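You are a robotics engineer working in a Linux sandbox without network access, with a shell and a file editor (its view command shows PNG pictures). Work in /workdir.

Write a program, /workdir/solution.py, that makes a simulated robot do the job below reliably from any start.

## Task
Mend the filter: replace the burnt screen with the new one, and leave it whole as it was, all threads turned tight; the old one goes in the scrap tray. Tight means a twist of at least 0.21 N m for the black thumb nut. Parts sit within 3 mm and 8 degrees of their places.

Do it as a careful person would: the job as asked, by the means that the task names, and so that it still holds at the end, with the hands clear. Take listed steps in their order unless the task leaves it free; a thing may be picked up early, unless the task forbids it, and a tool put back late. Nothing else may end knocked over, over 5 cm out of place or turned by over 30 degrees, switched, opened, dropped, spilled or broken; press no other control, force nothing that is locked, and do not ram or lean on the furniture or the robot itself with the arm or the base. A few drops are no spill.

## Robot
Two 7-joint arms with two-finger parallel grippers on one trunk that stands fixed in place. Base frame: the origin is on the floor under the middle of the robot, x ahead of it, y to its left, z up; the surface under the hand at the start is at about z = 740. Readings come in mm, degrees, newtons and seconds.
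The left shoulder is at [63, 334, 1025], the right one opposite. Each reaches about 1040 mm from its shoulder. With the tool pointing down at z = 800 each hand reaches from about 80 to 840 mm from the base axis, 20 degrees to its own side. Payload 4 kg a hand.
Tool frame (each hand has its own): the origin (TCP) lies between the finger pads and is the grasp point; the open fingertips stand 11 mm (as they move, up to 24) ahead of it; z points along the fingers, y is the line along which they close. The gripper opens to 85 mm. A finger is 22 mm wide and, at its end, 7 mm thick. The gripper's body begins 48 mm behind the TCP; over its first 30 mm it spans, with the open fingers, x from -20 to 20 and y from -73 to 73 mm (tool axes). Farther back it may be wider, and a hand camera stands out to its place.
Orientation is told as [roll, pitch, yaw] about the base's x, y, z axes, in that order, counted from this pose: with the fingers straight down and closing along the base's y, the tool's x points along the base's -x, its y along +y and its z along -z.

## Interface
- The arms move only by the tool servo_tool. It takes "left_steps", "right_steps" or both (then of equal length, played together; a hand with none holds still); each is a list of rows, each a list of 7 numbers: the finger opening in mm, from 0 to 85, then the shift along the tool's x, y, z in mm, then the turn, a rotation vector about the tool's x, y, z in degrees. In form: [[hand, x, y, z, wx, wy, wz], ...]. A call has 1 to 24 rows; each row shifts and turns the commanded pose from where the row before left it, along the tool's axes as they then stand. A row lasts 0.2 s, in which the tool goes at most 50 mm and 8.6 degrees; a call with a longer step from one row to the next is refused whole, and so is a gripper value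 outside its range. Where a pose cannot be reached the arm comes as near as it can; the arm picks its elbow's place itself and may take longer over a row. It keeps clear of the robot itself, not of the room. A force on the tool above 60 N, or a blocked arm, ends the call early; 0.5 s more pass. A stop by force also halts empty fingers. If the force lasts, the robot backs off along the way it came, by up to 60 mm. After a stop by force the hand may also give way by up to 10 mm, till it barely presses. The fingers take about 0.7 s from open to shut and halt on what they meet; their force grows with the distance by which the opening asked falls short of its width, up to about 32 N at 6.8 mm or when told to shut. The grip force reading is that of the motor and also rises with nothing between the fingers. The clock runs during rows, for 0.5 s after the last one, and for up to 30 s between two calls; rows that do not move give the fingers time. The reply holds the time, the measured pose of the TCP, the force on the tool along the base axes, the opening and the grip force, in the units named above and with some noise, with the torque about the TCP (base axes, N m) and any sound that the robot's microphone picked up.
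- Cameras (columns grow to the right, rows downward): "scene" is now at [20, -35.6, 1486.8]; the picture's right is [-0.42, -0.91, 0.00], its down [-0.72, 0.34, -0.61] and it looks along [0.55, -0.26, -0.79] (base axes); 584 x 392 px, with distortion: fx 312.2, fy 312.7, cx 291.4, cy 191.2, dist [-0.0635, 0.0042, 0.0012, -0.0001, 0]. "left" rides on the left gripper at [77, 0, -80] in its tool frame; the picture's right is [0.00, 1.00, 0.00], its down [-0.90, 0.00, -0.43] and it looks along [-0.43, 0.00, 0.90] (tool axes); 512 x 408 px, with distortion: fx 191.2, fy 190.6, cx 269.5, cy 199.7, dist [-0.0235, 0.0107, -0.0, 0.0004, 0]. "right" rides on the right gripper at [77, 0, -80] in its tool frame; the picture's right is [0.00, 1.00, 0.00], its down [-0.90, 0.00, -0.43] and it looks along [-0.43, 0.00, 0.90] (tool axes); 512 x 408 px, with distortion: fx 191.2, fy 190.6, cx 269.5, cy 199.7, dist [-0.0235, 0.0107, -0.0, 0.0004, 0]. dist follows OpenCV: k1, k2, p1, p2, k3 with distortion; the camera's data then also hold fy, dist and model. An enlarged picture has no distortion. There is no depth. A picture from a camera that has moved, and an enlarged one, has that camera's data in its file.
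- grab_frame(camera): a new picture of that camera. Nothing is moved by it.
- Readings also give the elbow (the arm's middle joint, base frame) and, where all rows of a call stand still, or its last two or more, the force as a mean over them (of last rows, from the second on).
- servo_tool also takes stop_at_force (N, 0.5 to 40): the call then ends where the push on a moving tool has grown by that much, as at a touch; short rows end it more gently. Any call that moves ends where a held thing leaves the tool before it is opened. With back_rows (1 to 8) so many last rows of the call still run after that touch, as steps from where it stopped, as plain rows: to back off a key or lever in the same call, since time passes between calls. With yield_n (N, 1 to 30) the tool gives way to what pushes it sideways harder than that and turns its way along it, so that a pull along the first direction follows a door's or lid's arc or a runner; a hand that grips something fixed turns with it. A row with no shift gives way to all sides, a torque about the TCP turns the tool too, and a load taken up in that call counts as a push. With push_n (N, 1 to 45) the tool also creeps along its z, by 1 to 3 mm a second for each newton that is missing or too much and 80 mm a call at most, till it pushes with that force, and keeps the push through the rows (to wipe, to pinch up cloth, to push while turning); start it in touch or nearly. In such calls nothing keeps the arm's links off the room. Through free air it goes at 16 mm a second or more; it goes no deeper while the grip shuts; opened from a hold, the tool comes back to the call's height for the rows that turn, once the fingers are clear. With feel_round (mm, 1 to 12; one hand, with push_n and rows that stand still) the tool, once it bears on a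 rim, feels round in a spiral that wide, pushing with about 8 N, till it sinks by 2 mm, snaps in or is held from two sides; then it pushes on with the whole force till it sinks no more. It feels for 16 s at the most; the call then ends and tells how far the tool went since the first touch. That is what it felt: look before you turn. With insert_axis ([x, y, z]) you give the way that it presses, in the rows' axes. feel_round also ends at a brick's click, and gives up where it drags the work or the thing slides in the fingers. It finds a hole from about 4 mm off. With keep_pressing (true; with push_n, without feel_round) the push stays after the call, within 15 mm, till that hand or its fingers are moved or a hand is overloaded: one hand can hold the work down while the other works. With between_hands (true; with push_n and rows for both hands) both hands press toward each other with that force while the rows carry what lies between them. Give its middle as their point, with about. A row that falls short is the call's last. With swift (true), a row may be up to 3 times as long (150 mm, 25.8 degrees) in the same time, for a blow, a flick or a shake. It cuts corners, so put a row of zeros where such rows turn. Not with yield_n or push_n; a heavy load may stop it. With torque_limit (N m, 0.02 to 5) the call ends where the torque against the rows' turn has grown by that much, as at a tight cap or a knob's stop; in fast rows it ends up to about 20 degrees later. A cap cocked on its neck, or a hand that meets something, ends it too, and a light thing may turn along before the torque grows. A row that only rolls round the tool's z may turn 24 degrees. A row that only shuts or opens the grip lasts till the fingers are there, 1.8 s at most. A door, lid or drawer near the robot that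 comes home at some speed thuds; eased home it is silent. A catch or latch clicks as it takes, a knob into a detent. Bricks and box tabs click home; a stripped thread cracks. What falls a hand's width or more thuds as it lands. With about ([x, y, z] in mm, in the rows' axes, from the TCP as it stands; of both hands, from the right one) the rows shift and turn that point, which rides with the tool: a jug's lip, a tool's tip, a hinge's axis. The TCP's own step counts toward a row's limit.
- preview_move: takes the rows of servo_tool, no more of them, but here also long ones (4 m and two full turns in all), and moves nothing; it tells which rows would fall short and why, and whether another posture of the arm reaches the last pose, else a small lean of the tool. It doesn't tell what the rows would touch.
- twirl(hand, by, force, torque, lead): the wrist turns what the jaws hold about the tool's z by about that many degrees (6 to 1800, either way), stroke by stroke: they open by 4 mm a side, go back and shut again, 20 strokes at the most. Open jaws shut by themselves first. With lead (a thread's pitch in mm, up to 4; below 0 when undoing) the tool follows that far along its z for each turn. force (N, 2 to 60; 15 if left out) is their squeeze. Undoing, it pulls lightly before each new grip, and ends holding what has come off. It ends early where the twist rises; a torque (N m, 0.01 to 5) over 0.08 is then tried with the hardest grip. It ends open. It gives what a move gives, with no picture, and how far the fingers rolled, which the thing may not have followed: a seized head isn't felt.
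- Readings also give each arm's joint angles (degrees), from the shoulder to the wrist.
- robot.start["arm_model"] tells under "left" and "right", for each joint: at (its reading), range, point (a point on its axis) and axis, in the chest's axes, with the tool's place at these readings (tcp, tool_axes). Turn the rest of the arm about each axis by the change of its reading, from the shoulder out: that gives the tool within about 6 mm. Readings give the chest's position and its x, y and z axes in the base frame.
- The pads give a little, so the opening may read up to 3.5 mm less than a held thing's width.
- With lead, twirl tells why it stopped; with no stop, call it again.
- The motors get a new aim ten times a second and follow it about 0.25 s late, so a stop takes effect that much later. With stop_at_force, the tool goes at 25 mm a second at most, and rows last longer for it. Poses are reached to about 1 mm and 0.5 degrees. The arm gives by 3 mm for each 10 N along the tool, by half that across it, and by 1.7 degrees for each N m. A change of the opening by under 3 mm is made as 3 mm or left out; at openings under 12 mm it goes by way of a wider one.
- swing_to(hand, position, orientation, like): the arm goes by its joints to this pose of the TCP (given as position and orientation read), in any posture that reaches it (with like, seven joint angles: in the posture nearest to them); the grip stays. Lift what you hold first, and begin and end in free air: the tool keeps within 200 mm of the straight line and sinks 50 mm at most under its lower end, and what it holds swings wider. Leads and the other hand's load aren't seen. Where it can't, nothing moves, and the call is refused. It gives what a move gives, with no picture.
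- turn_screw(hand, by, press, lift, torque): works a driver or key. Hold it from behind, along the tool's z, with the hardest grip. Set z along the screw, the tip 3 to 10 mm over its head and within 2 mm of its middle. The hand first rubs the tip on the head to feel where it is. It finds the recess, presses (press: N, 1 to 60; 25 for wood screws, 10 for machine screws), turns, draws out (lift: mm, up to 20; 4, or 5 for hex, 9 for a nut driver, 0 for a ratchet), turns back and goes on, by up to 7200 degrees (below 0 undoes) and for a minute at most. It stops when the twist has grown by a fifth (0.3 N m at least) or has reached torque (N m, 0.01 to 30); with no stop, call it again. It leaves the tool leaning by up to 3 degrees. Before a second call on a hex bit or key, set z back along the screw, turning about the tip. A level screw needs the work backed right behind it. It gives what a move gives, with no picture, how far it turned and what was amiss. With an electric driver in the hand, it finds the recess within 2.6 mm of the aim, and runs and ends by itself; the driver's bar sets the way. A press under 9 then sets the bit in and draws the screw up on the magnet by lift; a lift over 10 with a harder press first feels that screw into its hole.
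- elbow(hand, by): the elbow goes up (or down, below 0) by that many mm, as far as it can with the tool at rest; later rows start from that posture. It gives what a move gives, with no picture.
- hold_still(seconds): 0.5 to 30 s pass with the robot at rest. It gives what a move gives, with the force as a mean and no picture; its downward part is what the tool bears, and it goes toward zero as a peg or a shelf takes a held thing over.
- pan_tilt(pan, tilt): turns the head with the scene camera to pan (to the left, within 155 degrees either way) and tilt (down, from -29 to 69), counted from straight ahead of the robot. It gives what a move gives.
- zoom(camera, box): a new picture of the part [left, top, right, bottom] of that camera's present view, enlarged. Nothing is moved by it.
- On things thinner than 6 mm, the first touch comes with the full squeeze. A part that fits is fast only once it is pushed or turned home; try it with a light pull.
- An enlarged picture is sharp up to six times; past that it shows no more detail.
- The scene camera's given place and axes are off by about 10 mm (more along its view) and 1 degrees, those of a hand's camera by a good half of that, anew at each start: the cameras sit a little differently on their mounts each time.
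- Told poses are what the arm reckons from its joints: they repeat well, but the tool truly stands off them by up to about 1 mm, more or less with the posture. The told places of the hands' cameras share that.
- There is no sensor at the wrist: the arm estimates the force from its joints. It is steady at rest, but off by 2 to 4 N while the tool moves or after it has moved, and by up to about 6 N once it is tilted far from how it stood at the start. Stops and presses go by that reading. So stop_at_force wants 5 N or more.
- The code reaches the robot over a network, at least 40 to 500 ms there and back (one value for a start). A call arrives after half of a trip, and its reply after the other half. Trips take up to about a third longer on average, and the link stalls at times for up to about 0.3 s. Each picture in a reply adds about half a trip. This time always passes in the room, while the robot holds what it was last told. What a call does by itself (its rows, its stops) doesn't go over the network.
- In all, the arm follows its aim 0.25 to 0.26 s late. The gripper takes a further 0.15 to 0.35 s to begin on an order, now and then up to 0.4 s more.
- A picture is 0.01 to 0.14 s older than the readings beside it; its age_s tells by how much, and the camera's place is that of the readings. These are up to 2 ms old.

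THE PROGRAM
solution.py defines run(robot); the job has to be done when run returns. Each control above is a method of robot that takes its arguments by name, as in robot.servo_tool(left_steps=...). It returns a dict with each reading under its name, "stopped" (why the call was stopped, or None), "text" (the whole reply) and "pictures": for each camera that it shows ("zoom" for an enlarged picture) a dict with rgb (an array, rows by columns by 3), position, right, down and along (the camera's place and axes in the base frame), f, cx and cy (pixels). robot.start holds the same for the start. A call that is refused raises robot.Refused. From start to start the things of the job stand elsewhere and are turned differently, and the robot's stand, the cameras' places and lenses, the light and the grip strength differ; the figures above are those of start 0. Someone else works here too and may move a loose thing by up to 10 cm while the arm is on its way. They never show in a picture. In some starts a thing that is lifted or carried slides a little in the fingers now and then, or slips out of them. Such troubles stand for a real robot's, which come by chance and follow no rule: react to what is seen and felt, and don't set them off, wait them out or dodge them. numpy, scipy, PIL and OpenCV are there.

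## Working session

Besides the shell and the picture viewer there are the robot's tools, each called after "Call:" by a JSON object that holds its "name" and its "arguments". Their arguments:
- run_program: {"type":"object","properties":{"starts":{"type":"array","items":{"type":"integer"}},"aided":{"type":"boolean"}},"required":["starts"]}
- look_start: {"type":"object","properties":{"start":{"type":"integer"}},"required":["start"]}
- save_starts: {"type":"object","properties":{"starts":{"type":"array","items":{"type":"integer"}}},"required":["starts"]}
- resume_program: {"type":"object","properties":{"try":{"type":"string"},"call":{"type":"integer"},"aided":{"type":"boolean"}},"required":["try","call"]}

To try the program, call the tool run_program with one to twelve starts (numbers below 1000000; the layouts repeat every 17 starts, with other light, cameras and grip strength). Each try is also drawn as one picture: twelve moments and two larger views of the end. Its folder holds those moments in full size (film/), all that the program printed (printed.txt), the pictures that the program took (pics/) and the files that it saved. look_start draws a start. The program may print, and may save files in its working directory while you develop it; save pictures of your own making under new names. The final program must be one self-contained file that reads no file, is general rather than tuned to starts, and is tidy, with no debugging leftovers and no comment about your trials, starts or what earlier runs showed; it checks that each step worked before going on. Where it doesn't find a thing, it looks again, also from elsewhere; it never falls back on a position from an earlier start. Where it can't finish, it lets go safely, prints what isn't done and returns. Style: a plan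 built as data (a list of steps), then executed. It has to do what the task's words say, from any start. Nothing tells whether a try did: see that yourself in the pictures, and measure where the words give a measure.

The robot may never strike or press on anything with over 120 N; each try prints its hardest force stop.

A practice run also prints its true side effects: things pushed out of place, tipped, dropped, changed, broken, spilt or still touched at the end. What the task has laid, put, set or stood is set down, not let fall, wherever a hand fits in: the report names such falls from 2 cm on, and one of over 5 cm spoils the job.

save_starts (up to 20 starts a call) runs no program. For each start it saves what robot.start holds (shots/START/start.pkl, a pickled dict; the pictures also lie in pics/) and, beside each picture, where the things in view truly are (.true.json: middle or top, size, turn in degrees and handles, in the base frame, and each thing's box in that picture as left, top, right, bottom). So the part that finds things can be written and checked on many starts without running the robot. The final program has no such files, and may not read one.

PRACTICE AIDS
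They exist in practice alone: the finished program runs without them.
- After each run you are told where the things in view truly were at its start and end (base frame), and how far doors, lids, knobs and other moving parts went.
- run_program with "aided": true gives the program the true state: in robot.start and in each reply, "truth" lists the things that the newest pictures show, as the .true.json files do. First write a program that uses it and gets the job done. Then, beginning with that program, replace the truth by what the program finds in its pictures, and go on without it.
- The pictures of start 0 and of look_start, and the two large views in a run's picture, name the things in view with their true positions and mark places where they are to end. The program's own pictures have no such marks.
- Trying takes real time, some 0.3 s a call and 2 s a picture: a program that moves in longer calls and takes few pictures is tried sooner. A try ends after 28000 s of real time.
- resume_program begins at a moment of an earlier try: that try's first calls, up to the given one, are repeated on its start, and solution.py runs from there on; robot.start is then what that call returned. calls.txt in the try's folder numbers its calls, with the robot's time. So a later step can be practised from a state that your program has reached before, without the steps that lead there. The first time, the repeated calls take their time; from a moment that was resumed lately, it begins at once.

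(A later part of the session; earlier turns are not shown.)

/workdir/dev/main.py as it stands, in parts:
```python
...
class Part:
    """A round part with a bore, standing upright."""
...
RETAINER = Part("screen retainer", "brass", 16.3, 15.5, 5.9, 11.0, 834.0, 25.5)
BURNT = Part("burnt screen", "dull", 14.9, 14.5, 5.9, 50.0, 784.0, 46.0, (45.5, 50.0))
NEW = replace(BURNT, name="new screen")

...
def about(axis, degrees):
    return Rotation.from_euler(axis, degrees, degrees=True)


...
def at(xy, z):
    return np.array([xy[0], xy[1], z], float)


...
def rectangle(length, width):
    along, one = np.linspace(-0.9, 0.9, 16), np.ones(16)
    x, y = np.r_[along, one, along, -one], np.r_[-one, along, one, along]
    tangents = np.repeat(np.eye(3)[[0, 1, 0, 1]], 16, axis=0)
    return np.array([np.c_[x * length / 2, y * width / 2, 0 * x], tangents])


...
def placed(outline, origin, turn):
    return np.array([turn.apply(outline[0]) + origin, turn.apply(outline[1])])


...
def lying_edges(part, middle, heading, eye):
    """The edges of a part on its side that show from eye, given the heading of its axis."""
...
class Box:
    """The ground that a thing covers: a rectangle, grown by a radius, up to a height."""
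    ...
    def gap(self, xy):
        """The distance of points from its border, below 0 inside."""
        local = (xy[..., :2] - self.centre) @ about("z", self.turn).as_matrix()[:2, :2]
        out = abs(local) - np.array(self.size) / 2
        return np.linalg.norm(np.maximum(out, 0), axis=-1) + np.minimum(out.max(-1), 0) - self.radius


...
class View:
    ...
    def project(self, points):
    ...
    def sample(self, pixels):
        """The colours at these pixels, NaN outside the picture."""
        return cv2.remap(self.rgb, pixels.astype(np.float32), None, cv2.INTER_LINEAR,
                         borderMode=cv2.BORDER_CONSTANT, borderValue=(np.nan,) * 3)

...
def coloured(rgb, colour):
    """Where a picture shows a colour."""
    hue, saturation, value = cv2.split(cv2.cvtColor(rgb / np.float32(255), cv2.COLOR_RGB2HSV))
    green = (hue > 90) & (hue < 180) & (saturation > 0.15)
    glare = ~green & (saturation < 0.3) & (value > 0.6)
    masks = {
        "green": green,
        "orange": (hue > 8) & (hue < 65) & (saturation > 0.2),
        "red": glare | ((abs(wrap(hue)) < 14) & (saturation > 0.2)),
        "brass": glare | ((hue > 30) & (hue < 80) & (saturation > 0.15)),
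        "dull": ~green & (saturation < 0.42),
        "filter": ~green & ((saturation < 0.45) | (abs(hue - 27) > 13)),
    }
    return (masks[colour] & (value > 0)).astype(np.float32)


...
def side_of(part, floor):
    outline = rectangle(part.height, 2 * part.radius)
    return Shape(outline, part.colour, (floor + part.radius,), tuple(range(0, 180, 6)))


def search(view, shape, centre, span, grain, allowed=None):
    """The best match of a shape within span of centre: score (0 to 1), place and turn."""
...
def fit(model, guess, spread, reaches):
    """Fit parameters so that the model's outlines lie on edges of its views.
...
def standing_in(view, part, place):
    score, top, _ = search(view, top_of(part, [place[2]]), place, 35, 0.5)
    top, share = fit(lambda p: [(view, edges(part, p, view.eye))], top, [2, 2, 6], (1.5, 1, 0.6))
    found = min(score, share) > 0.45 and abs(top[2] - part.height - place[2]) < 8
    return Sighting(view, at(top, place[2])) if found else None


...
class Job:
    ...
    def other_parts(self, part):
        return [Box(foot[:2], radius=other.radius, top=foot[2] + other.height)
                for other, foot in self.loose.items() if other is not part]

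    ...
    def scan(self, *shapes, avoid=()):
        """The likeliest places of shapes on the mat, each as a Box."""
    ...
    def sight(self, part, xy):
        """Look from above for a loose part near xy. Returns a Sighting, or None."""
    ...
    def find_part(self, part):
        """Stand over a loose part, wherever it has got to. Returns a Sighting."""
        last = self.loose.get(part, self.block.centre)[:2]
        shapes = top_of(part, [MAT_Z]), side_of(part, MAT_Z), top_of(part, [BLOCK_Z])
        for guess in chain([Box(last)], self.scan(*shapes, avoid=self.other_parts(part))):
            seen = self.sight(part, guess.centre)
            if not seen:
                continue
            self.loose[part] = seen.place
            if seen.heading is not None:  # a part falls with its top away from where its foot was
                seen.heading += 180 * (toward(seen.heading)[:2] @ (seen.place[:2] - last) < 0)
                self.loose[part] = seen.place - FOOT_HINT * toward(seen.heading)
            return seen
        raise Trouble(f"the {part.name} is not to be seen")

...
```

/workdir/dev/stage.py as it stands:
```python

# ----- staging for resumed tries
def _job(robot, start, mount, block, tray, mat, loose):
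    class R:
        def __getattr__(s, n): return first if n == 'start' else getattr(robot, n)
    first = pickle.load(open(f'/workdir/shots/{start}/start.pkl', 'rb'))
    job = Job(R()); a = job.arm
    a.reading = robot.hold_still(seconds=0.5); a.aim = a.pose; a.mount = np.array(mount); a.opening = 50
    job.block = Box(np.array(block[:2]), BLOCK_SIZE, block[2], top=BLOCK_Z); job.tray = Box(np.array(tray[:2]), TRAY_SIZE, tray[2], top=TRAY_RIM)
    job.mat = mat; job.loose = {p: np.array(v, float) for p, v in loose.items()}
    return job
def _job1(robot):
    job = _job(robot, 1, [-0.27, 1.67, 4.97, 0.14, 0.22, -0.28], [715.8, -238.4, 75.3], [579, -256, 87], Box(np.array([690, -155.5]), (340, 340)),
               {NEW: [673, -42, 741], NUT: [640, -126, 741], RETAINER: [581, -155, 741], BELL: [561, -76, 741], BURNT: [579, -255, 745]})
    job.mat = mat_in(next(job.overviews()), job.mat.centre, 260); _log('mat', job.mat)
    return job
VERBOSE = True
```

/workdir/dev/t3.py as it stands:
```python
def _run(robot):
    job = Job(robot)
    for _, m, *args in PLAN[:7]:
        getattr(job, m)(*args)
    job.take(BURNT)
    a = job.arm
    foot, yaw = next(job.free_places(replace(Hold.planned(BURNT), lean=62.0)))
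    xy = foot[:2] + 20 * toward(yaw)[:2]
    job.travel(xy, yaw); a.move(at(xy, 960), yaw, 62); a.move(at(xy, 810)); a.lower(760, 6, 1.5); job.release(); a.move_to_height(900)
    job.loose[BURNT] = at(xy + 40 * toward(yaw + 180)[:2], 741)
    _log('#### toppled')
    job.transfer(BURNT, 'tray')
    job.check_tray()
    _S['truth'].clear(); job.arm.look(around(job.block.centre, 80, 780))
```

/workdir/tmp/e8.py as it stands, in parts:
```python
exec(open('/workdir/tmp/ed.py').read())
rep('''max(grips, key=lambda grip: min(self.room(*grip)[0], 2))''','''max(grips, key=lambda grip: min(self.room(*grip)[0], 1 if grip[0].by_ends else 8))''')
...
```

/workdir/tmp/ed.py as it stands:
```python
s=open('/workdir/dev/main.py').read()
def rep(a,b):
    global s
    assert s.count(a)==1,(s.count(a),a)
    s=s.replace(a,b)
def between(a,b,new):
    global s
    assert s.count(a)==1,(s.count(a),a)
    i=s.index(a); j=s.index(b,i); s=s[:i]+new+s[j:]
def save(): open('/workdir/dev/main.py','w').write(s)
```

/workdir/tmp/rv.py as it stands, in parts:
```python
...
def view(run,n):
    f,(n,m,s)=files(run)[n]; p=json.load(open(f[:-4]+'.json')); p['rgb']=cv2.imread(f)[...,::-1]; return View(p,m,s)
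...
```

```bash
cd /workdir; for s in 36 48; do echo == $s; awk '/#### toppled/{f=1} f' runs/025_start$s/log.txt | cut -c1-200 | head -70; done; cat dev/harness.py; cat tmp/rv.py
```

```text
== 36
 414.8 #127 #### toppled
 414.8 #127 > transfer burnt screen, tray
 414.8 #127  > find_part burnt screen
 414.8 #127   > sight burnt screen, [ 644.68 -174.82]
 416.1 #128    . servo_tool {} [634.1, -135.4, 905.2] [0.2, 61.9, 105.5] F [-1.1, 1.0, -3.7] w 47.3 j [54.0, 71.4, 37.1, 45.9, 22.6, 91.0, -111.7] E [299.9, -9.9, 1156.0]   
 418.7 #129    . servo_tool {} [634.3, -135.8, 905.0] [-0.1, 0.2, 105.0] F [-1.1, -0.3, -0.3] w 47.3 j [24.6, 47.0, 13.1, 61.7, -9.8, 72.2, -87.6] E [343.1, -206.1, 1311.0]   
 423.6 #130    . servo_tool {} [632.2, -218.6, 905.4] [0.2, -0.1, -105.3] F [0.9, 1.5, -2.0] w 47.3 j [0.4, 45.6, -21.8, 67.4, 16.6, 69.8, 52.8] E [358.9, -333.9, 1320.9]   
 423.6 #131    T old [641.0, -139.0, 756.0] yaw -165.0 tilt 90 foot 735.0
 423.6 #131    < search view, shape:dull, [ 644.68 -174.82  741.  ], 35, 0.50 -> (0.21, [ 645.68 -151.82  791.  ], 0.00)
 423.6 #131    < fit fn, [ 645.68 -151.82  791.  ], (2, 2, 6), (1.50, 1, 0.60) -> ([ 645.76 -151.63  789.33], 0.38)
 423.6 #131    < search view, shape:dull, [ 644.68 -174.82  741.  ], 35, 1.00 -> (0.56, [ 640.68 -139.82  755.9 ], 102)
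 423.6 #131    < fit fn, (640.68, -139.82, 102), (3, 3, 5), (2, 1.50, 1) -> ([ 640.57 -138.97  104.8 ], 0.86)
 428.2 #132    . servo_tool {} [640.9, -138.6, 904.4] [0.2, 0.1, 134.7] F [-0.2, 0.6, 0.3] w 47.3 j [21.4, 47.8, 7.2, 59.7, -5.4, 73.0, -60.2] E [352.1, -221.1, 1307.0]   
 428.2 #133    < search view, shape:dull, [ 640.57 -138.97  741.  ], 35, 0.50 -> (0.34, [ 613.07 -135.97  791.  ], 0.00)
 428.2 #133    < fit fn, [ 613.07 -135.97  791.  ], (2, 2, 6), (1.50, 1, 0.60) -> ([ 612.84 -136.14  788.56], 0.35)
 428.2 #133    < search view, shape:dull, [ 640.57 -138.97  741.  ], 35, 1.00 -> (0.62, [ 639.57 -136.97  755.9 ], 102)
 428.2 #133    < fit fn, (639.57, -136.97, 102), (3, 3, 5), (2, 1.50, 1) -> ([ 640.3  -138.61  105.02], 0.93)
 428.2 #133   < sight  -> seen[ 640.3  -138.61  741.  ]/105.01864134861177
 428.2 #133  < find_part  -> seen[ 640.3  -138.61  741.  ]/105.01864134861177
 428.2 #133  > take_lying burnt screen, seen[ 640.3  -138.61  741.  ]/105.01864134861177
 433.6 #134   . servo_tool {} [640.9, -138.7, 904.7] [0.2, -0.1, -75.0] F [-1.2, 0.3, -0.5] w 47.3 j [6.4, 50.7, -27.8, 59.0, 22.1, 74.8, 74.1] E [382.1, -299.9, 1293.9]   
 434.8 #135   . servo_tool {} [640.9, -138.7, 904.7] [0.2, -0.1, -75.1] F [-1.0, 0.3, -0.5] w 47.3 j [6.5, 50.7, -27.8, 59.1, 22.1, 74.8, 74.0] E [382.1, -299.9, 1293.9]   
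 441.3 #136   . servo_tool {'stop_at_force': 9} [643.3, -141.7, 776.6] [0.0, 0.0, -75.2] F [-0.5, 0.4, -2.6] w 47.3 j [6.4, 59.2, -25.0, 66.2, 24.8, 59.6, 71.8] E [418.0, -296.0, 1243.1] TOUCH  
 441.3 #136  ! take_lying Setback something is in the hand's way
 441.3 #136  > recover burnt screen
 442.4 #137   . servo_tool {} [643.1, -141.4, 776.6] [0.0, 0.0, -75.2] F [-0.5, 0.2, -2.2] w 47.3 j [6.5, 59.2, -25.0, 66.3, 24.8, 59.5, 71.7] E [418.0, -295.0, 1242.9]   
 442.4 #137  > find_part burnt screen
 442.4 #137   > sight burnt screen, [ 642.37 -146.34]
 444.6 #138    . servo_tool {} [642.9, -141.1, 905.9] [0.1, 0.0, -75.2] F [-1.8, 0.7, -1.2] w 47.3 j [6.4, 50.8, -27.2, 58.4, 21.5, 75.1, 74.6] E [383.0, -300.1, 1293.0]   
 449.9 #139    . servo_tool {} [620.3, -107.6, 905.0] [0.0, 0.1, 119.7] F [-1.2, -0.7, -0.1] w 47.3 j [26.7, 46.5, 11.1, 62.5, -8.3, 71.8, -76.7] E [336.1, -196.9, 1314.1]   
 449.9 #140    T nut [597.0, -124.0, 750.0] yaw 150.0 tilt 0 foot 741.0 | old [638.0, -140.0, 755.0] yaw -165.0 tilt 90 foot 734.0
 449.9 #140    < search view, shape:dull, [ 642.37 -146.34  741.  ], 35, 0.50 -> (0.93, [ 675.87 -124.84  791.  ], 0.00)
 449.9 #140    < fit fn, [ 675.87 -124.84  791.  ], (2, 2, 6), (1.50, 1, 0.60) -> ([ 675.14 -124.1   785.97], 0.30)
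 449.9 #140    < search view, shape:dull, [ 642.37 -146.34  741.  ], 35, 1.00 -> (0.58, [ 638.37 -139.34  755.9 ], 108)
 449.9 #140    < fit fn, (638.37, -139.34, 108), (3, 3, 5), (2, 1.50, 1) -> ([ 638.22 -139.84  105.18], 0.84)
 449.9 #140   < sight  -> seen[ 638.22 -139.84  741.  ]/105.17968018333487
 449.9 #140  < find_part  -> seen[ 638.22 -139.84  741.  ]/105.17968018333487
 449.9 #140  > take_lying burnt screen, seen[ 638.22 -139.84  741.  ]/105.17968018333487
 455.7 #141   . servo_tool {} [638.8, -140.1, 905.1] [0.2, 0.1, -74.7] F [-1.7, 1.3, -1.5] w 47.3 j [6.6, 50.0, -26.4, 59.8, 20.6, 74.1, 75.1] E [379.0, -299.0, 1297.0]   
 456.9 #142   . servo_tool {} [638.6, -139.9, 905.0] [0.1, 0.1, -74.8] F [-1.4, 1.6, -1.7] w 47.3 j [6.7, 50.0, -26.4, 59.9, 20.6, 74.1, 75.0] E [379.0, -299.0, 1297.0]   
 463.4 #143   . servo_tool {'stop_at_force': 9} [637.9, -139.5, 767.4] [0.1, 0.1, -74.8] F [-1.5, 1.8, -1.5] w 47.3 j [6.6, 59.3, -24.6, 68.0, 24.9, 57.7, 71.5] E [419.0, -294.0, 1241.9]   
 463.4 #143   > grip hold(burnt screen,[ 0.   0.  -3.3],0.0,180), [ 638.22 -139.84  770.8 ]
 465.6 #144    . servo_tool {} [638.3, -139.5, 768.5] [0.0, 0.0, -74.8] F [-1.5, 0.3, 1.1] w 28.7 j [6.7, 59.3, -24.6, 67.6, 24.9, 58.1, 71.5] E [419.0, -294.0, 1241.9]   
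 465.6 #144   < hold [-0.3 -0.  -2.3]
 465.6 #144  > put_in_tray 
 465.6 #144   > find_tray 
 468.2 #145    . servo_tool {} [638.4, -139.1, 945.2] [0.0, -0.1, -74.8] F [-0.7, 1.3, -2.2] w 28.7 j [7.1, 48.6, -27.4, 55.2, 20.6, 80.3, 75.6] E [371.9, -296.9, 1305.1]   
 471.6 #146    . servo_tool {} [467.8, -246.7, 945.3] [0.1, -0.1, -168.1] F [-0.5, 0.6, -2.2] w 28.7 j [5.6, 21.0, -7.9, 100.5, 3.4, 58.8, -2.8] E [209.9, -321.1, 1417.9]   
 471.6 #147    < search view, shape:orange, [ 511.5 -237.5], 30, 1.20 -> (0.93, [ 511.5 -237.5  768. ], 104)
 471.6 #147   > set_down [ 511.5 -237.5  745. ], 225.00
 474.2 #148    . servo_tool {} [511.3, -237.3, 945.2] [0.0, 0.1, -135.1] F [0.3, -0.5, -1.6] w 28.7 j [1.3, 26.9, -15.0, 91.9, 7.5, 62.1, 26.7] E [249.0, -331.2, 1400.9]   
 475.5 #149    . servo_tool {} [511.3, -237.3, 945.0] [0.0, 0.1, -135.2] F [0.2, -0.5, -1.4] w 28.7 j [1.3, 26.9, -15.0, 92.0, 7.5, 62.1, 26.6] E [249.0, -331.2, 1400.9]   
 483.1 #150    . servo_tool {'stop_at_force': 9} [511.6, -237.2, 780.8] [0.0, 0.1, -135.2] F [-1.7, 1.0, -2.5] w 28.7 j [3.3, 41.7, -12.2, 102.7, 13.4, 37.0, 21.6] E [339.0, -319.0, 1340.3]   
 485.5 #151    . servo_tool {'stop_at_force': 6} [511.9, -237.0, 772.4] [0.0, 0.1, -135.2] F [-2.0, 1.2, -0.4] w 28.7 j [3.5, 42.6, -11.9, 102.8, 13.6, 35.9, 21.4] E [343.9, -318.1, 1334.9] TOUCH  
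 485.5 #151    > release 
 486.9 #152     . servo_tool {} [511.9, -237.0, 772.4] [0.0, 0.1, -135.2] F [-1.8, 1.1, -0.4] w 46.7 j [3.5, 42.6, -11.9, 102.8, 13.6, 35.9, 21.4] E [343.9, -318.1, 1334.9]   
 488.4 #153    . servo_tool {} [512.0, -237.5, 811.0] [0.0, 0.2, -135.2] F [1.9, -0.2, -0.9] w 46.7 j [2.5, 38.5, -13.3, 101.5, 12.4, 41.3, 22.4] E [320.9, -323.9, 1354.8]   
 488.4 #153  > arrived burnt screen, tray
 488.4 #153   > find_part burnt screen
 488.4 #153    > sight burnt screen, [ 505.84 -243.16]
 490.2 #154     . servo_tool {} [511.8, -236.8, 904.6] [0.0, 0.2, -135.2] F [-0.7, 0.1, -1.2] w 46.7 j [0.9, 29.9, -15.7, 95.6, 9.3, 55.6, 24.9] E [269.0, -331.9, 1390.0]   
 491.8 #155     . servo_tool {} [466.8, -266.0, 904.9] [-0.1, 0.0, -149.7] F [-0.7, -0.6, -2.0] w 46.7 j [-0.4, 24.1, -12.5, 105.0, 6.3, 51.6, 15.3] E [231.0, -336.9, 1409.1]   
 491.8 #156     T old [512.0, -237.0, 759.0] yaw 135.0 tilt 90 foot 738.0
 491.8 #156     < search view, shape:dull, [ 505.84 -243.16  745.  ], 35, 0.50 -> (0.14, [ 505.34 -243.16  795.  ], 0.00)
 491.8 #156     < fit fn, [ 505.34 -243.16  795.  ], (2, 2, 6), (1.50, 1, 0.60) -> ([ 505.13 -243.24  794.09], 0.33)
 491.8 #156     < search view, shape:dull, [ 505.84 -243.16  745.  ], 35, 1.00 -> (0.40, [ 511.84 -239.16  759.9 ], 48)
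 491.8 #156     < fit fn, (511.84, -239.16, 48), (3, 3, 5), (2, 1.50, 1) -> ([ 511.65 -237.24   44.91], 1.00)
 493.9 #157     . servo_tool {} [505.7, -243.1, 904.6] [-0.1, -0.1, -149.7] F [-1.6, -1.4, -1.4] w 46.7 j [2.6, 28.9, -12.1, 96.9, 7.0, 55.1, 13.1] E [262.1, -326.2, 1394.0]   
 493.9 #158     < search view, shape:dull, [ 505.84 -243.16  745.  ], 35, 0.50 -> (0.13, [ 528.84 -227.16  795.  ], 0.00)
 493.9 #158     < fit fn, [ 528.84 -227.16  795.  ], (2, 2, 6), (1.50, 1, 0.60) -> ([ 528.94 -226.88  796.52], 0.31)
== 48
 434.4 #128 #### toppled
 434.4 #128 > transfer burnt screen, tray
 434.4 #128  > find_part burnt screen
 434.4 #128   > sight burnt screen, [ 618.82 -115.  ]
 435.9 #129    . servo_tool {} [585.1, -95.4, 904.6] [0.1, 62.2, 150.0] F [3.2, -0.2, -4.3] w 46.8 j [83.9, 57.3, 52.7, 103.0, 41.8, 29.8, -118.8] E [106.2, 24.0, 1248.0]   
 438.6 #130    . servo_tool {} [584.8, -95.2, 904.6] [0.2, 0.0, 150.0] F [-1.2, -1.5, 0.0] w 46.8 j [25.6, 42.6, 3.0, 69.9, -2.1, 67.7, -52.6] E [319.1, -212.1, 1333.8]   
 440.6 #131    . servo_tool {} [573.4, -114.6, 905.7] [-0.1, 0.0, -179.9] F [-0.8, -1.1, 1.9] w 46.8 j [20.1, 40.3, -4.5, 74.5, 3.1, 65.3, -24.7] E [317.1, -241.9, 1346.1]   
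 440.6 #132    T old [593.0, -101.0, 756.0] yaw -120.0 tilt 90 foot 735.0
 440.6 #132    < search view, shape:dull, [ 618.82 -115.    741.  ], 35, 0.50 -> (0.20, [ 609.82 -107.    791.  ], 0.00)
 440.6 #132    < fit fn, [ 609.82 -107.    791.  ], (2, 2, 6), (1.50, 1, 0.60) -> ([ 609.44 -107.13  788.36], 0.40)
 440.6 #132    < search view, shape:dull, [ 618.82 -115.    741.  ], 35, 1.00 -> (0.57, [ 595.82 -102.    755.9 ], 150)
 440.6 #132    < fit fn, (595.82, -102.00, 150), (3, 3, 5), (2, 1.50, 1) -> ([ 595.32 -102.4   149.51], 0.70)
 442.8 #133    . servo_tool {} [595.6, -102.2, 904.9] [-0.1, 0.0, -165.2] F [-0.4, -1.0, 0.9] w 46.8 j [18.9, 43.9, -7.9, 67.9, 5.7, 68.6, -11.9] E [337.1, -240.9, 1328.1]   
 442.8 #134    < search view, shape:dull, [ 595.32 -102.4   741.  ], 35, 0.50 -> (0.22, [ 612.32 -101.9   791.  ], 0.00)
 442.8 #134    < fit fn, [ 612.32 -101.9   791.  ], (2, 2, 6), (1.50, 1, 0.60) -> ([ 612.1  -102.29  789.55], 0.37)
 442.8 #134    < search view, shape:dull, [ 595.32 -102.4   741.  ], 35, 1.00 -> (0.66, [ 592.32 -100.4   755.9 ], 150)
 442.8 #134    < fit fn, (592.32, -100.40, 150), (3, 3, 5), (2, 1.50, 1) -> ([ 593.4  -101.36  149.51], 0.98)
 442.8 #134   < sight  -> seen[ 593.4  -101.36  741.  ]/149.5089919230066
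 442.8 #134  < find_part  -> seen[ 593.4  -101.36  741.  ]/149.5089919230066
 442.8 #134  > take_lying burnt screen, seen[ 593.4  -101.36  741.  ]/149.5089919230066
 445.9 #135   . servo_tool {} [593.4, -101.2, 905.2] [0.1, 0.0, 149.6] F [1.3, 0.0, -0.1] w 46.8 j [24.8, 43.2, 3.4, 68.5, -2.4, 68.4, -51.9] E [324.1, -213.8, 1331.0]   
 447.3 #136   . servo_tool {} [593.4, -101.3, 904.9] [0.1, 0.0, 149.6] F [1.2, 0.0, -0.1] w 46.8 j [24.8, 43.3, 3.4, 68.5, -2.4, 68.4, -51.8] E [324.1, -213.8, 1331.0]   
 454.0 #137   . servo_tool {'stop_at_force': 9} [593.2, -101.6, 766.9] [0.1, 0.0, 149.6] F [1.7, 0.4, 1.4] w 46.8 j [24.1, 53.3, 1.9, 76.1, -1.9, 50.7, -52.2] E [370.1, -197.2, 1276.2]   
 454.0 #137   > grip hold(burnt screen,[ 0.   0.  -3.3],0.0,0), [ 593.4  -101.36  770.8 ]
 456.2 #138    . servo_tool {} [593.3, -101.5, 767.2] [0.1, 0.0, 149.6] F [1.5, 0.3, 1.4] w 29.6 j [24.1, 53.3, 1.9, 76.1, -1.9, 50.7, -52.2] E [370.1, -197.2, 1276.2]   
 456.2 #138   < hold [ 0.01 -0.   -3.6 ]
 456.2 #138  > put_in_tray 
 456.2 #138   > find_tray 
 459.1 #139    . servo_tool {} [593.1, -101.4, 944.5] [0.1, 0.0, 149.6] F [0.2, -0.2, 0.8] w 29.6 j [24.4, 41.3, 2.6, 64.6, -1.7, 74.2, -52.4] E [316.0, -220.0, 1340.9]   
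 462.1 #140    . servo_tool {} [411.6, -263.0, 944.2] [-0.1, 0.2, -168.8] F [1.1, -1.6, 1.2] w 29.6 j [5.1, 13.9, -6.5, 111.1, 1.8, 54.9, -1.3] E [159.9, -325.9, 1433.0]   
 462.1 #141    < search view, shape:orange, [ 456.3 -254.2], 30, 1.20 -> (0.92, [ 456.3 -253.   768. ], 68)
 462.1 #141   > set_down [ 456.3 -253.   745. ], 135.00
 465.5 #142    . servo_tool {} [456.2, -253.3, 944.5] [-0.2, 0.1, 134.9] F [0.0, 0.8, 0.6] w 29.6 j [14.2, 18.9, 4.5, 103.6, -1.8, 57.3, -54.1] E [194.1, -302.0, 1423.0]   
 466.9 #143    . servo_tool {} [456.6, -252.3, 944.3] [0.0, -0.3, 135.0] F [-0.6, -0.4, 1.5] w 29.6 j [14.0, 19.3, 4.4, 103.1, -2.0, 57.9, -53.9] E [196.1, -301.0, 1422.0]   
 474.7 #144    . servo_tool {'stop_at_force': 9} [455.7, -252.9, 778.9] [-0.2, 0.1, 135.0] F [-1.4, 1.2, 0.6] w 29.6 j [13.2, 36.4, 3.4, 114.7, -4.2, 28.8, -51.8] E [304.1, -277.9, 1363.2]   
 477.2 #145    . servo_tool {'stop_at_force': 6} [456.1, -252.7, 771.1] [-0.2, 0.0, 135.0] F [0.2, -0.1, 3.1] w 29.6 j [13.1, 37.4, 3.2, 114.8, -4.4, 27.7, -51.6] E [311.0, -277.1, 1358.9] TOUCH  
 477.2 #145    > release 
 478.8 #146     . servo_tool {} [456.1, -252.7, 771.0] [-0.2, 0.0, 135.0] F [0.1, 0.1, 2.5] w 47.2 j [13.1, 37.4, 3.2, 114.8, -4.4, 27.7, -51.6] E [311.0, -277.1, 1358.9]   
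 480.4 #147    . servo_tool {} [456.6, -252.3, 810.6] [-0.2, 0.1, 135.0] F [1.5, -0.4, 0.6] w 47.2 j [13.7, 32.4, 4.0, 113.4, -3.9, 34.2, -52.1] E [280.0, -282.0, 1380.1]   
 480.4 #147  > arrived burnt screen, tray
 480.4 #147   > find_part burnt screen
 480.4 #147    > sight burnt screen, [ 461.96 -258.66]
 482.4 #148     . servo_tool {} [456.3, -252.3, 905.4] [-0.2, 0.1, 135.0] F [0.2, -0.6, -0.1] w 47.2 j [14.8, 22.2, 5.2, 107.2, -2.6, 50.5, -53.3] E [215.9, -295.2, 1413.9]   
 484.0 #149     . servo_tool {} [430.0, -226.9, 904.7] [0.1, -0.2, 134.9] F [-0.5, 0.2, -0.5] w 47.2 j [18.8, 20.3, 4.6, 110.4, -2.3, 49.5, -58.0] E [201.0, -288.0, 1419.0]   
 484.0 #150     T old [454.0, -254.0, 760.0] yaw -135.0 tilt 90 foot 739.0
 484.0 #150     < search view, shape:dull, [ 461.96 -258.66  745.  ], 35, 0.50 -> (0.09, [ 450.96 -248.66  795.  ], 0.00)
 484.0 #150     < fit fn, [ 450.96 -248.66  795.  ], (2, 2, 6), (1.50, 1, 0.60) -> ([ 450.28 -248.19  792.57], 0.33)
 484.0 #150     < search view, shape:dull, [ 461.96 -258.66  745.  ], 35, 1.00 -> (0.29, [ 450.96 -256.66  759.9 ], 132)
 484.0 #150     < fit fn, (450.96, -256.66, 132), (3, 3, 5), (2, 1.50, 1) -> ([ 451.97 -256.96  133.61], 0.45)
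 486.4 #151     . servo_tool {} [462.6, -258.5, 904.8] [0.1, -0.3, 134.9] F [-0.6, 0.4, 1.2] w 47.2 j [13.7, 23.1, 5.4, 105.8, -2.9, 51.5, -52.0] E [222.0, -296.1, 1412.0]   
 486.4 #152     < search view, shape:dull, [ 461.96 -258.66  745.  ], 35, 0.50 -> (0.10, [ 453.46 -253.66  795.  ], 0.00)
 486.4 #152     < fit fn, [ 453.46 -253.66  795.  ], (2, 2, 6), (1.50, 1, 0.60) -> ([ 452.77 -253.43  792.4 ], 0.40)
 486.4 #152     < search view, shape:dull, [ 461.96 -258.66  745.  ], 35, 1.00 -> (0.32, [ 448.96 -255.66  759.9 ], 138)
 486.4 #152     < fit fn, (448.96, -255.66, 138), (3, 3, 5), (2, 1.50, 1) -> ([ 447.98 -254.87  139.39], 0.33)
 488.6 #153     . servo_tool {} [429.3, -226.5, 905.5] [0.3, 0.4, 134.9] F [0.6, -0.4, 0.5] w 47.2 j [19.6, 20.2, 5.0, 110.6, -1.7, 49.4, -58.9] E [199.2, -286.1, 1420.3]   
 488.6 #154     < search view, shape:dull, [ 461.96 -258.66  745.  ], 35, 0.50 -> (0.10, [ 450.46 -248.66  795.  ], 0.00)
 488.6 #154     < fit fn, [ 450.46 -248.66  795.  ], (2, 2, 6), (1.50, 1, 0.60) -> ([ 450.64 -248.49  794.02], 0.38)
 488.6 #154     < search view, shape:dull, [ 461.96 -258.66  745.  ], 35, 1.00 -> (0.28, [ 451.96 -257.66  759.9 ], 138)
 488.6 #154     < fit fn, (451.96, -257.66, 138), (3, 3, 5), (2, 1.50, 1) -> ([ 451.06 -257.67  138.65], 0.51)
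 491.8 #155    . servo_tool {} [526.6, -204.7, 1040.1] [-0.1, -0.2, -179.7] F [-0.1, -0.4, -0.1] w 47.2 j [12.2, 24.7, -4.2, 76.0, 1.7, 79.5, -16.0] E [233.0, -297.9, 1407.0]   
 491.8 #156    < search view, shape:dull, [ 541.5 -205. ], 218.50, 1.00, fn -> (0.98, [ 441.5 -124.   791. ], 0.00)
 491.8 #156    > sight burnt screen, [ 441.5 -124. ]
 495.2 #157     . servo_tool {} [397.7, -112.7, 904.4] [0.2, -0.1, 165.0] F [0.4, 1.3, 0.5] w 47.2 j [29.7, 22.5, -4.0, 107.0, 2.0, 50.7, -49.6] E [201.9, -255.0, 1414.0]   
 495.2 #158     < search view, shape:dull, [ 441.5 -124.   741. ], 35, 0.50 -> (0.16, [ 428.5 -117.5  791. ], 0.00)
 495.2 #158     < fit fn, [ 428.5 -117.5  791. ], (2, 2, 6), (1.50, 1, 0.60) -> ([ 428.08 -117.31  787.16], 0.34)
 495.2 #158     < search view, shape:dull, [ 441.5 -124.   741. ], 35, 1.00 -> (0.07, [ 415.5 -115.   755.9], 168)
 495.2 #158     < fit fn, (415.50, -115.00, 168), (3, 3, 5), (2, 1.50, 1) -> ([ 414.96 -114.55  168.2 ], 0.22)
 497.6 #159     . servo_tool {} [442.0, -124.0, 904.8] [0.1, -0.2, 165.1] F [0.4, -0.3, 0.1] w 47.2 j [25.8, 26.1, -3.3, 100.9, 1.8, 53.3, -44.8] E [229.1, -254.0, 1403.1]   
 497.6 #160     < search view, shape:dull, [ 441.5 -124.   741. ], 35, 0.50 -> (0.18, [ 435.5 -119.   791. ], 0.00)
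 497.6 #160     < fit fn, [ 435.5 -119.   791. ], (2, 2, 6), (1.50, 1, 0.60) -> ([ 435.37 -118.72  789.62], 0.32)


# ======================================================================= development harness
import functools, time as _time, traceback, pickle
np.set_printoptions(precision=2, suppress=True, linewidth=250)
_LOG = []; _D = [0]; _S = {'t': 0, 'n': 0, 'truth': {}, 'last': None, 'pics': []}
_NAMES = {'black thumb nut': 'nut', 'filter bell': 'bell', 'screen retainer': 'ring', 'burnt screen': 'old', 'new screen': 'new', 'glue filter base': 'base', 'scrap tray': 'tray'}
def _log(*a):
    with open('log.txt', 'a') as f: f.write(f"{_S['t']:6.1f} #{_S['n']:<3d} " + ' ' * _D[0] + ' '.join(str(x) for x in a) + '\n')
def _fmt(x):
    if isinstance(x, Part): return x.name
    if isinstance(x, View): return 'view'
    if isinstance(x, Sighting): return f'seen{x.place}/{x.heading}'
    if isinstance(x, Hold): return f'hold({x.part.name},{x.top},{x.lean:.1f},{x.lie})'
    if isinstance(x, Shape): return 'shape:' + x.colour
    if isinstance(x, Box): return f'Box{x.centre}/{x.turn:.0f}'
    if isinstance(x, (float, np.floating)): return f'{x:.2f}'
    if isinstance(x, (tuple, list)): return '(' + ', '.join(_fmt(k) for k in x) + ')'
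    if callable(x): return 'fn'
    return str(x)
def _trace(fn, name, enter=True):
    @functools.wraps(fn)
    def w(*a, **k):
        args = ', '.join(_fmt(x) for x in a if not isinstance(x, (Job, Arm)))[:110]
        if enter: _log('>', name, args)
        _D[0] += 1
        try: r = fn(*a, **k)
        except Exception as e:
            _D[0] -= 1; _log('!', name, type(e).__name__, e); raise
        _D[0] -= 1
        if name == 'check_hold': _log('< hold', r, a[0].hold.top, round(a[0].hold.lean, 2))
        elif name == 'grip': _log('< hold', a[0].hold.top)
        elif name == 'find_rod': _log('< tip', r, 'vs block', r - a[0].block.centre)
        elif not enter or (r is not None and not isinstance(r, View)): _log('<', name, '' if enter else args, '->', _fmt(r))
        return r
    return w
for _n, _f in list(vars(Job).items()):
    if callable(_f) and _n not in ('__init__', 'travel', 'obstacles', 'best_yaw', 'floor', 'overviews', 'scan', 'descend', 'find_box', 'take', 'room', 'other_parts', 'free_places'):
        setattr(Job, _n, _trace(_f, _n))
search = _trace(search, 'search', False); fit = _trace(fit, 'fit', False)
_look = Arm.look
def _look2(self, pts):
    v = _look(self, pts); _S['pics'].append((_S['n'], self.mount.copy(), np.median(self.shifts, axis=0))); pickle.dump(_S['pics'], open('looks.pkl', 'wb')); return v
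Arm.look = _look2
class _Proxy:
    def __init__(s, r): s._r = r; _S['last'] = r.start
    def __getattr__(s, n):
        f = getattr(s._r, n)
        if n in ('start', 'Refused'): return f
        def call(**k):
            _S['n'] += 1
            r = f(**k); _S['t'] = r.get('time', _S['t'])
            if 'right_position' in r:
                _S['last'] = r
                o = {a: b for a, b in k.items() if 'steps' not in a and a != 'hand'}
                if o or r['stopped'] or r.get('heard') or n != 'servo_tool' or VERBOSE:
                    _log('.', n, o, r['right_position'], r['right_orientation'], 'F', r['right_force'], 'w', r['right_width'], 'j', r['right_joint angles'], 'E', r['right_elbow'], (r['stopped'] or '')[-110:] if n != 'servo_tool' or 'as was asked' not in (r['stopped'] or '') else 'TOUCH', r.get('heard') or '', r['text'].split('head pan')[1].split('\n')[1:] if n == 'twirl' or 'feel_round' in k else '')
            elif r.get('truth'):
                l = _S['last']; ax = about('xyz', l['right_orientation']) * tool_axes(0); out = []
                for t in r['truth']:
                    if t['name'] in _NAMES and 'centre' in t:
                        rel = ax.inv().apply(np.array(t['centre']) - l['right_position']); old = _S['truth'].get(t['name'])
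                        held = l['right_width'] < 47 and l['right_grasp_force'] > 10 and np.linalg.norm(rel) < 40
                        if held or old is None or np.linalg.norm(np.array(old['centre']) - t['centre']) > 1.8 or abs(old['tilt'] - t['tilt']) > 2:
                            out.append(f"{_NAMES[t['name']]} {t['centre']} yaw {t['yaw']} tilt {t['tilt']} foot {t['foot_top_z'][0]}" + (f' HELD {rel}' if held else '')); _S['truth'][t['name']] = t
                if out: _log('T', ' | '.join(out))
            return r
        return call
VERBOSE = False
_run = run
def run(robot):
    t0 = _time.time()
    try: _run(_Proxy(robot))
    except Exception:
        _log(traceback.format_exc()); print(traceback.format_exc()[-700:])
    _log('real', _time.time() - t0)
import sys,glob,json,pickle,cv2,numpy as np
sys.path.insert(0,'/workdir/dev'); from main import *
np.set_printoptions(precision=2,suppress=True,linewidth=200)
def files(run):
    fs=sorted(glob.glob(f'/workdir/runs/{run}/pics/*_zoom.png'),key=lambda f:int(f.split('/')[-1].split('_')[0])); L=pickle.load(open(f'/workdir/runs/{run}/looks.pkl','rb'))
    return {l[0]:(f,l) for f,l in zip(fs[-len(L):],L)}
def view(run,n):
    f,(n,m,s)=files(run)[n]; p=json.load(open(f[:-4]+'.json')); p['rgb']=cv2.imread(f)[...,::-1]; return View(p,m,s)
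def draw(v,*outs,sc=1):
    im=cv2.resize(np.clip(v.rgb,0,255).astype(np.uint8),None,fx=sc,fy=sc,interpolation=cv2.INTER_CUBIC)
    for o,c in zip(outs,[(0,255,255),(255,0,255),(255,255,0)]):
        for p in v.project(o[0]): cv2.circle(im,tuple(int(round(((x+.5)*sc-.5)*8)) for x in p),9,c,-1,cv2.LINE_AA,3)
    return im
def mont(ims,n,out='/workdir/tmp/m.png',sc=1):
    H=max(i.shape[0] for i in ims); W=max(i.shape[1] for i in ims)
    P=[cv2.copyMakeBorder(i,0,H-i.shape[0],0,W-i.shape[1],0) for i in ims]
    while len(P)%n: P.append(P[0]*0)
    cv2.imwrite(out,cv2.resize(np.vstack([np.hstack(P[k:k+n]) for k in range(0,len(P),n)]),None,fx=sc,fy=sc,interpolation=cv2.INTER_AREA)[...,::-1])
if __name__=='__main__':
    ims=[]
    for a in sys.argv[2:]:
        if 'start' in a: run=a; continue
        im=draw(view(run,int(a))); cv2.putText(im,f'{run} {a}',(4,16),0,.55,(255,255,0),1); ims.append(im)
    mont(ims,4,sc=float(sys.argv[1]))
```

```bash
cd /workdir; python tmp/rv.py 0.75 025_start36 156 158 131 140 025_start48 150 152 154 134
```

```text
(no output)
```

View /workdir/tmp/m.png

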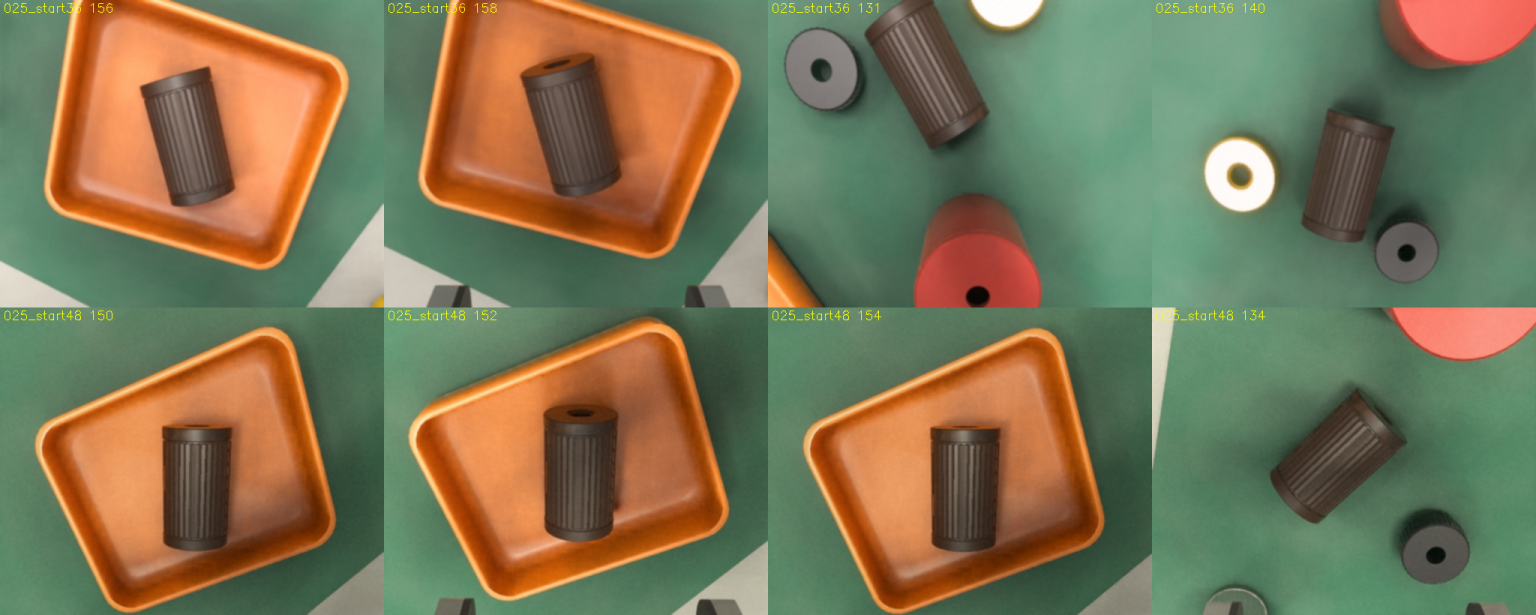

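```bash
cd /workdir; cat > tmp/c1.py <<'E'
import sys; sys.path.insert(0,'tmp')
from rv import *
for run,n,xy,turn in (('025_start36',156,(511.6,-237.2),45),('025_start36',158,(511.6,-237.2),45),('025_start48',150,(454,-254),135),('025_start48',152,(454,-254),135),('025_start36',140,(638.2,-139.8),105),('025_start48',134,(593.4,-101.4),150)):
    v=view(run,n)
    pts=placed(rectangle(50,29.8),0,about('z',turn))[0]*0.82+at(xy,758)
    rgb=v.sample(v.project(pts)[None]); hsv=cv2.cvtColor(rgb/np.float32(255),cv2.COLOR_RGB2HSV)[0]
    print(run,n,np.percentile(hsv,[10,50,90],axis=0).T.round(2).tolist(),coloured(rgb,'dull').mean())
    pts=placed(rectangle(70,50),0,about('z',turn))[0]+at(xy,745)
    rgb=v.sample(v.project(pts)[None]); hsv=cv2.cvtColor(rgb/np.float32(255),cv2.COLOR_RGB2HSV)[0]
    print('   around',np.nanpercentile(hsv,[10,50,90],axis=0).T.round(2).tolist())
E
python tmp/c1.py; ls runs | tail -30; cat tmp/fp.py
```

```text
025_start36 156 [[19.11, 19.78, 20.81], [0.22, 0.43, 0.54], [0.33, 0.35, 0.44]] 0.453125
   around [[18.29, 21.94, 23.84], [0.49, 0.6, 0.79], [0.73, 0.94, 1.0]]
025_start36 158 [[19.04, 19.94, 21.57], [0.23, 0.4, 0.54], [0.28, 0.31, 0.39]] 0.671875
   around [[19.47, 21.81, 23.56], [0.52, 0.68, 0.75], [0.4, 0.76, 0.89]]
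025_start48 150 [[22.24, 23.98, 29.57], [0.24, 0.49, 0.61], [0.22, 0.27, 0.36]] 0.34375
   around [[21.2, 23.04, 25.1], [0.56, 0.62, 0.75], [0.43, 0.82, 0.93]]
025_start48 152 [[22.34, 24.09, 26.99], [0.31, 0.47, 0.55], [0.22, 0.28, 0.33]] 0.390625
   around [[20.73, 23.73, 25.22], [0.46, 0.64, 0.74], [0.37, 0.72, 0.92]]
025_start36 140 [[20.2, 23.01, 27.5], [0.19, 0.33, 0.37], [0.26, 0.29, 0.35]] 1.0
   around [[132.31, 140.25, 142.25], [0.23, 0.27, 0.31], [0.34, 0.42, 0.49]]
025_start48 134 [[25.19, 27.97, 31.56], [0.24, 0.36, 0.43], [0.23, 0.26, 0.38]] 0.828125
   around [[128.67, 131.74, 135.17], [0.25, 0.28, 0.32], [0.4, 0.45, 0.53]]
011_start29
011_start3
011_start6
011_start7
012_start1
013_start1
014_start1
015_start1
016_start1
017_start1
018_start1
019_start1
020_start1
021_start1
022_start14
022_start2
022_start3
023_start1
024_start34
024_start35
024_start36
024_start38
024_start39
024_start42
024_start43
024_start45
024_start46
024_start48
025_start36
025_start48
import sys; sys.path.insert(0,'/workdir/tmp')
from rv import *
import re,main
from multiprocessing import Pool
def one(run):
    out=[]
    log=open(f'/workdir/runs/{run}/log.txt').read()
    F=files(run)
    for n in F:
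        v=view(run,n)
        if v.eye[2]>1060 or v.rgb.shape[1]/v.focal[0]<0.5: continue
        d=v.axes[:,2]; c=v.eye+d*(760-v.eye[2])/d[2]
        if n%3: continue
        for dx,dy in ((-40,-40),(-40,40),(40,-40),(40,40)):
            place=at(c[:2]+(dx,dy),741)
            for part in (NEW,):
                score, middle, turn = search(v, side_of(part, place[2]), place, 35, 1.0)
                if score<0.4: continue
                pose, share = fit(lambda p: [(v, lying_edges(part, at(p, middle[2]), p[2], v.eye))],[*middle[:2], turn], [3, 3, 5], (2, 1.5, 1))
                out.append((round(min(score,share),2),round(score,2),round(share,2),run,n,pose.round().tolist()))
    return out
runs=[r.split('/')[-1] for r in sorted(glob.glob('/workdir/runs/011_*'))]
res=sorted(sum(Pool(2).map(one,runs),[]),reverse=True)
print(len(res)); [print(r) for r in res[:25]]
```

```bash
cd /workdir; cat > /tmp/e.py <<'E'
exec(open('/workdir/tmp/ed.py').read())
rep('''BURNT = Part("burnt screen", "dull", 14.9, 14.5, 5.9, 50.0, 784.0, 46.0, (45.5, 50.0))
NEW = replace(BURNT, name="new screen")''','''NEW = Part("new screen", "dull", 14.9, 14.5, 5.9, 50.0, 784.0, 46.0, (45.5, 50.0))
BURNT = replace(NEW, name="burnt screen", colour="sooty")''')
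rep('''        "dull": ~green & (saturation < 0.42),
''','''        "dull": ~green & (saturation < 0.42),
        "sooty": ~green & ((saturation < 0.42) | (value < 0.45)),
''')
rep('''        for guess in chain([Box(last)], self.scan(*shapes, avoid=self.other_parts(part))):
            seen = self.sight(part, guess.centre)
            if not seen:
                continue
''','''        others = self.other_parts(part)
        for guess in chain([Box(last)], self.scan(*shapes, avoid=others)):
            seen = self.sight(part, guess.centre)
            if not seen or any(other.gap(seen.place) < 0 for other in others):
                continue
''')
save()
E
python /tmp/e.py; cat > tmp/c2.py <<'E'
import sys; sys.path.insert(0,'tmp')
from rv import *
for run,n,xy,z in (('025_start36',156,(505.8,-243.2),745),('025_start36',158,(505.8,-243.2),745),('025_start48',150,(462,-258.7),745),('025_start48',152,(462,-258.7),745),('025_start48',154,(462,-258.7),745),('025_start36',140,(642,-146),741),('025_start36',131,(644,-174),741),('025_start36',133,(640,-139),741),('025_start48',132,(618,-115),741),('025_start48',134,(595.4,-102.4),741)):
    v=view(run,n); place=at(xy,z); part=BURNT
    score, middle, turn = search(v, side_of(part, place[2]), place, 35, 1.0)
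    pose, share = fit(lambda p: [(v, lying_edges(part, at(p, middle[2]), p[2], v.eye))],[*middle[:2], turn], [3, 3, 5], (2, 1.5, 1))
    print(run,n,round(score,2),middle,turn,pose,round(share,2),standing_in(v,part,place))
E
python tmp/c2.py
```

```text
025_start36 156 0.7 [ 510.8 -238.2  759.9] 42 [ 511.62 -237.22   44.64] 1.0 None
025_start36 158 0.66 [ 510.8 -238.2  759.9] 42 [ 512.17 -237.1    44.66] 0.92 None
025_start48 150 0.67 [ 453.  -253.7  759.9] 132 [ 454.11 -254.6   134.92] 0.98 None
025_start48 152 0.67 [ 451.  -252.7  759.9] 132 [ 450.95 -251.54  134.84] 0.67 None
025_start48 154 0.67 [ 453.  -253.7  759.9] 132 [ 454.19 -254.69  134.91] 1.0 None
025_start36 140 0.6 [ 638.  -139.   755.9] 108 [ 638.21 -139.84  105.18] 0.84 None
025_start36 131 0.58 [ 640.  -139.   755.9] 102 [ 640.56 -138.96  104.8 ] 0.86 None
025_start36 133 0.62 [ 640.  -137.   755.9] 102 [ 640.3  -138.61  105.01] 0.93 None
025_start48 132 0.65 [ 595.  -102.   755.9] 150 [ 593.43 -101.28  149.48] 0.93 None
025_start48 134 0.7 [ 592.4 -100.4  755.9] 150 [ 593.4  -101.36  149.51] 0.98 None
```

```bash
cd /workdir; cat dev/main.py dev/harness.py dev/stage.py dev/t3.py > solution.py; python -c "import ast;ast.parse(open('solution.py').read())"
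```

```text
(no output)
```

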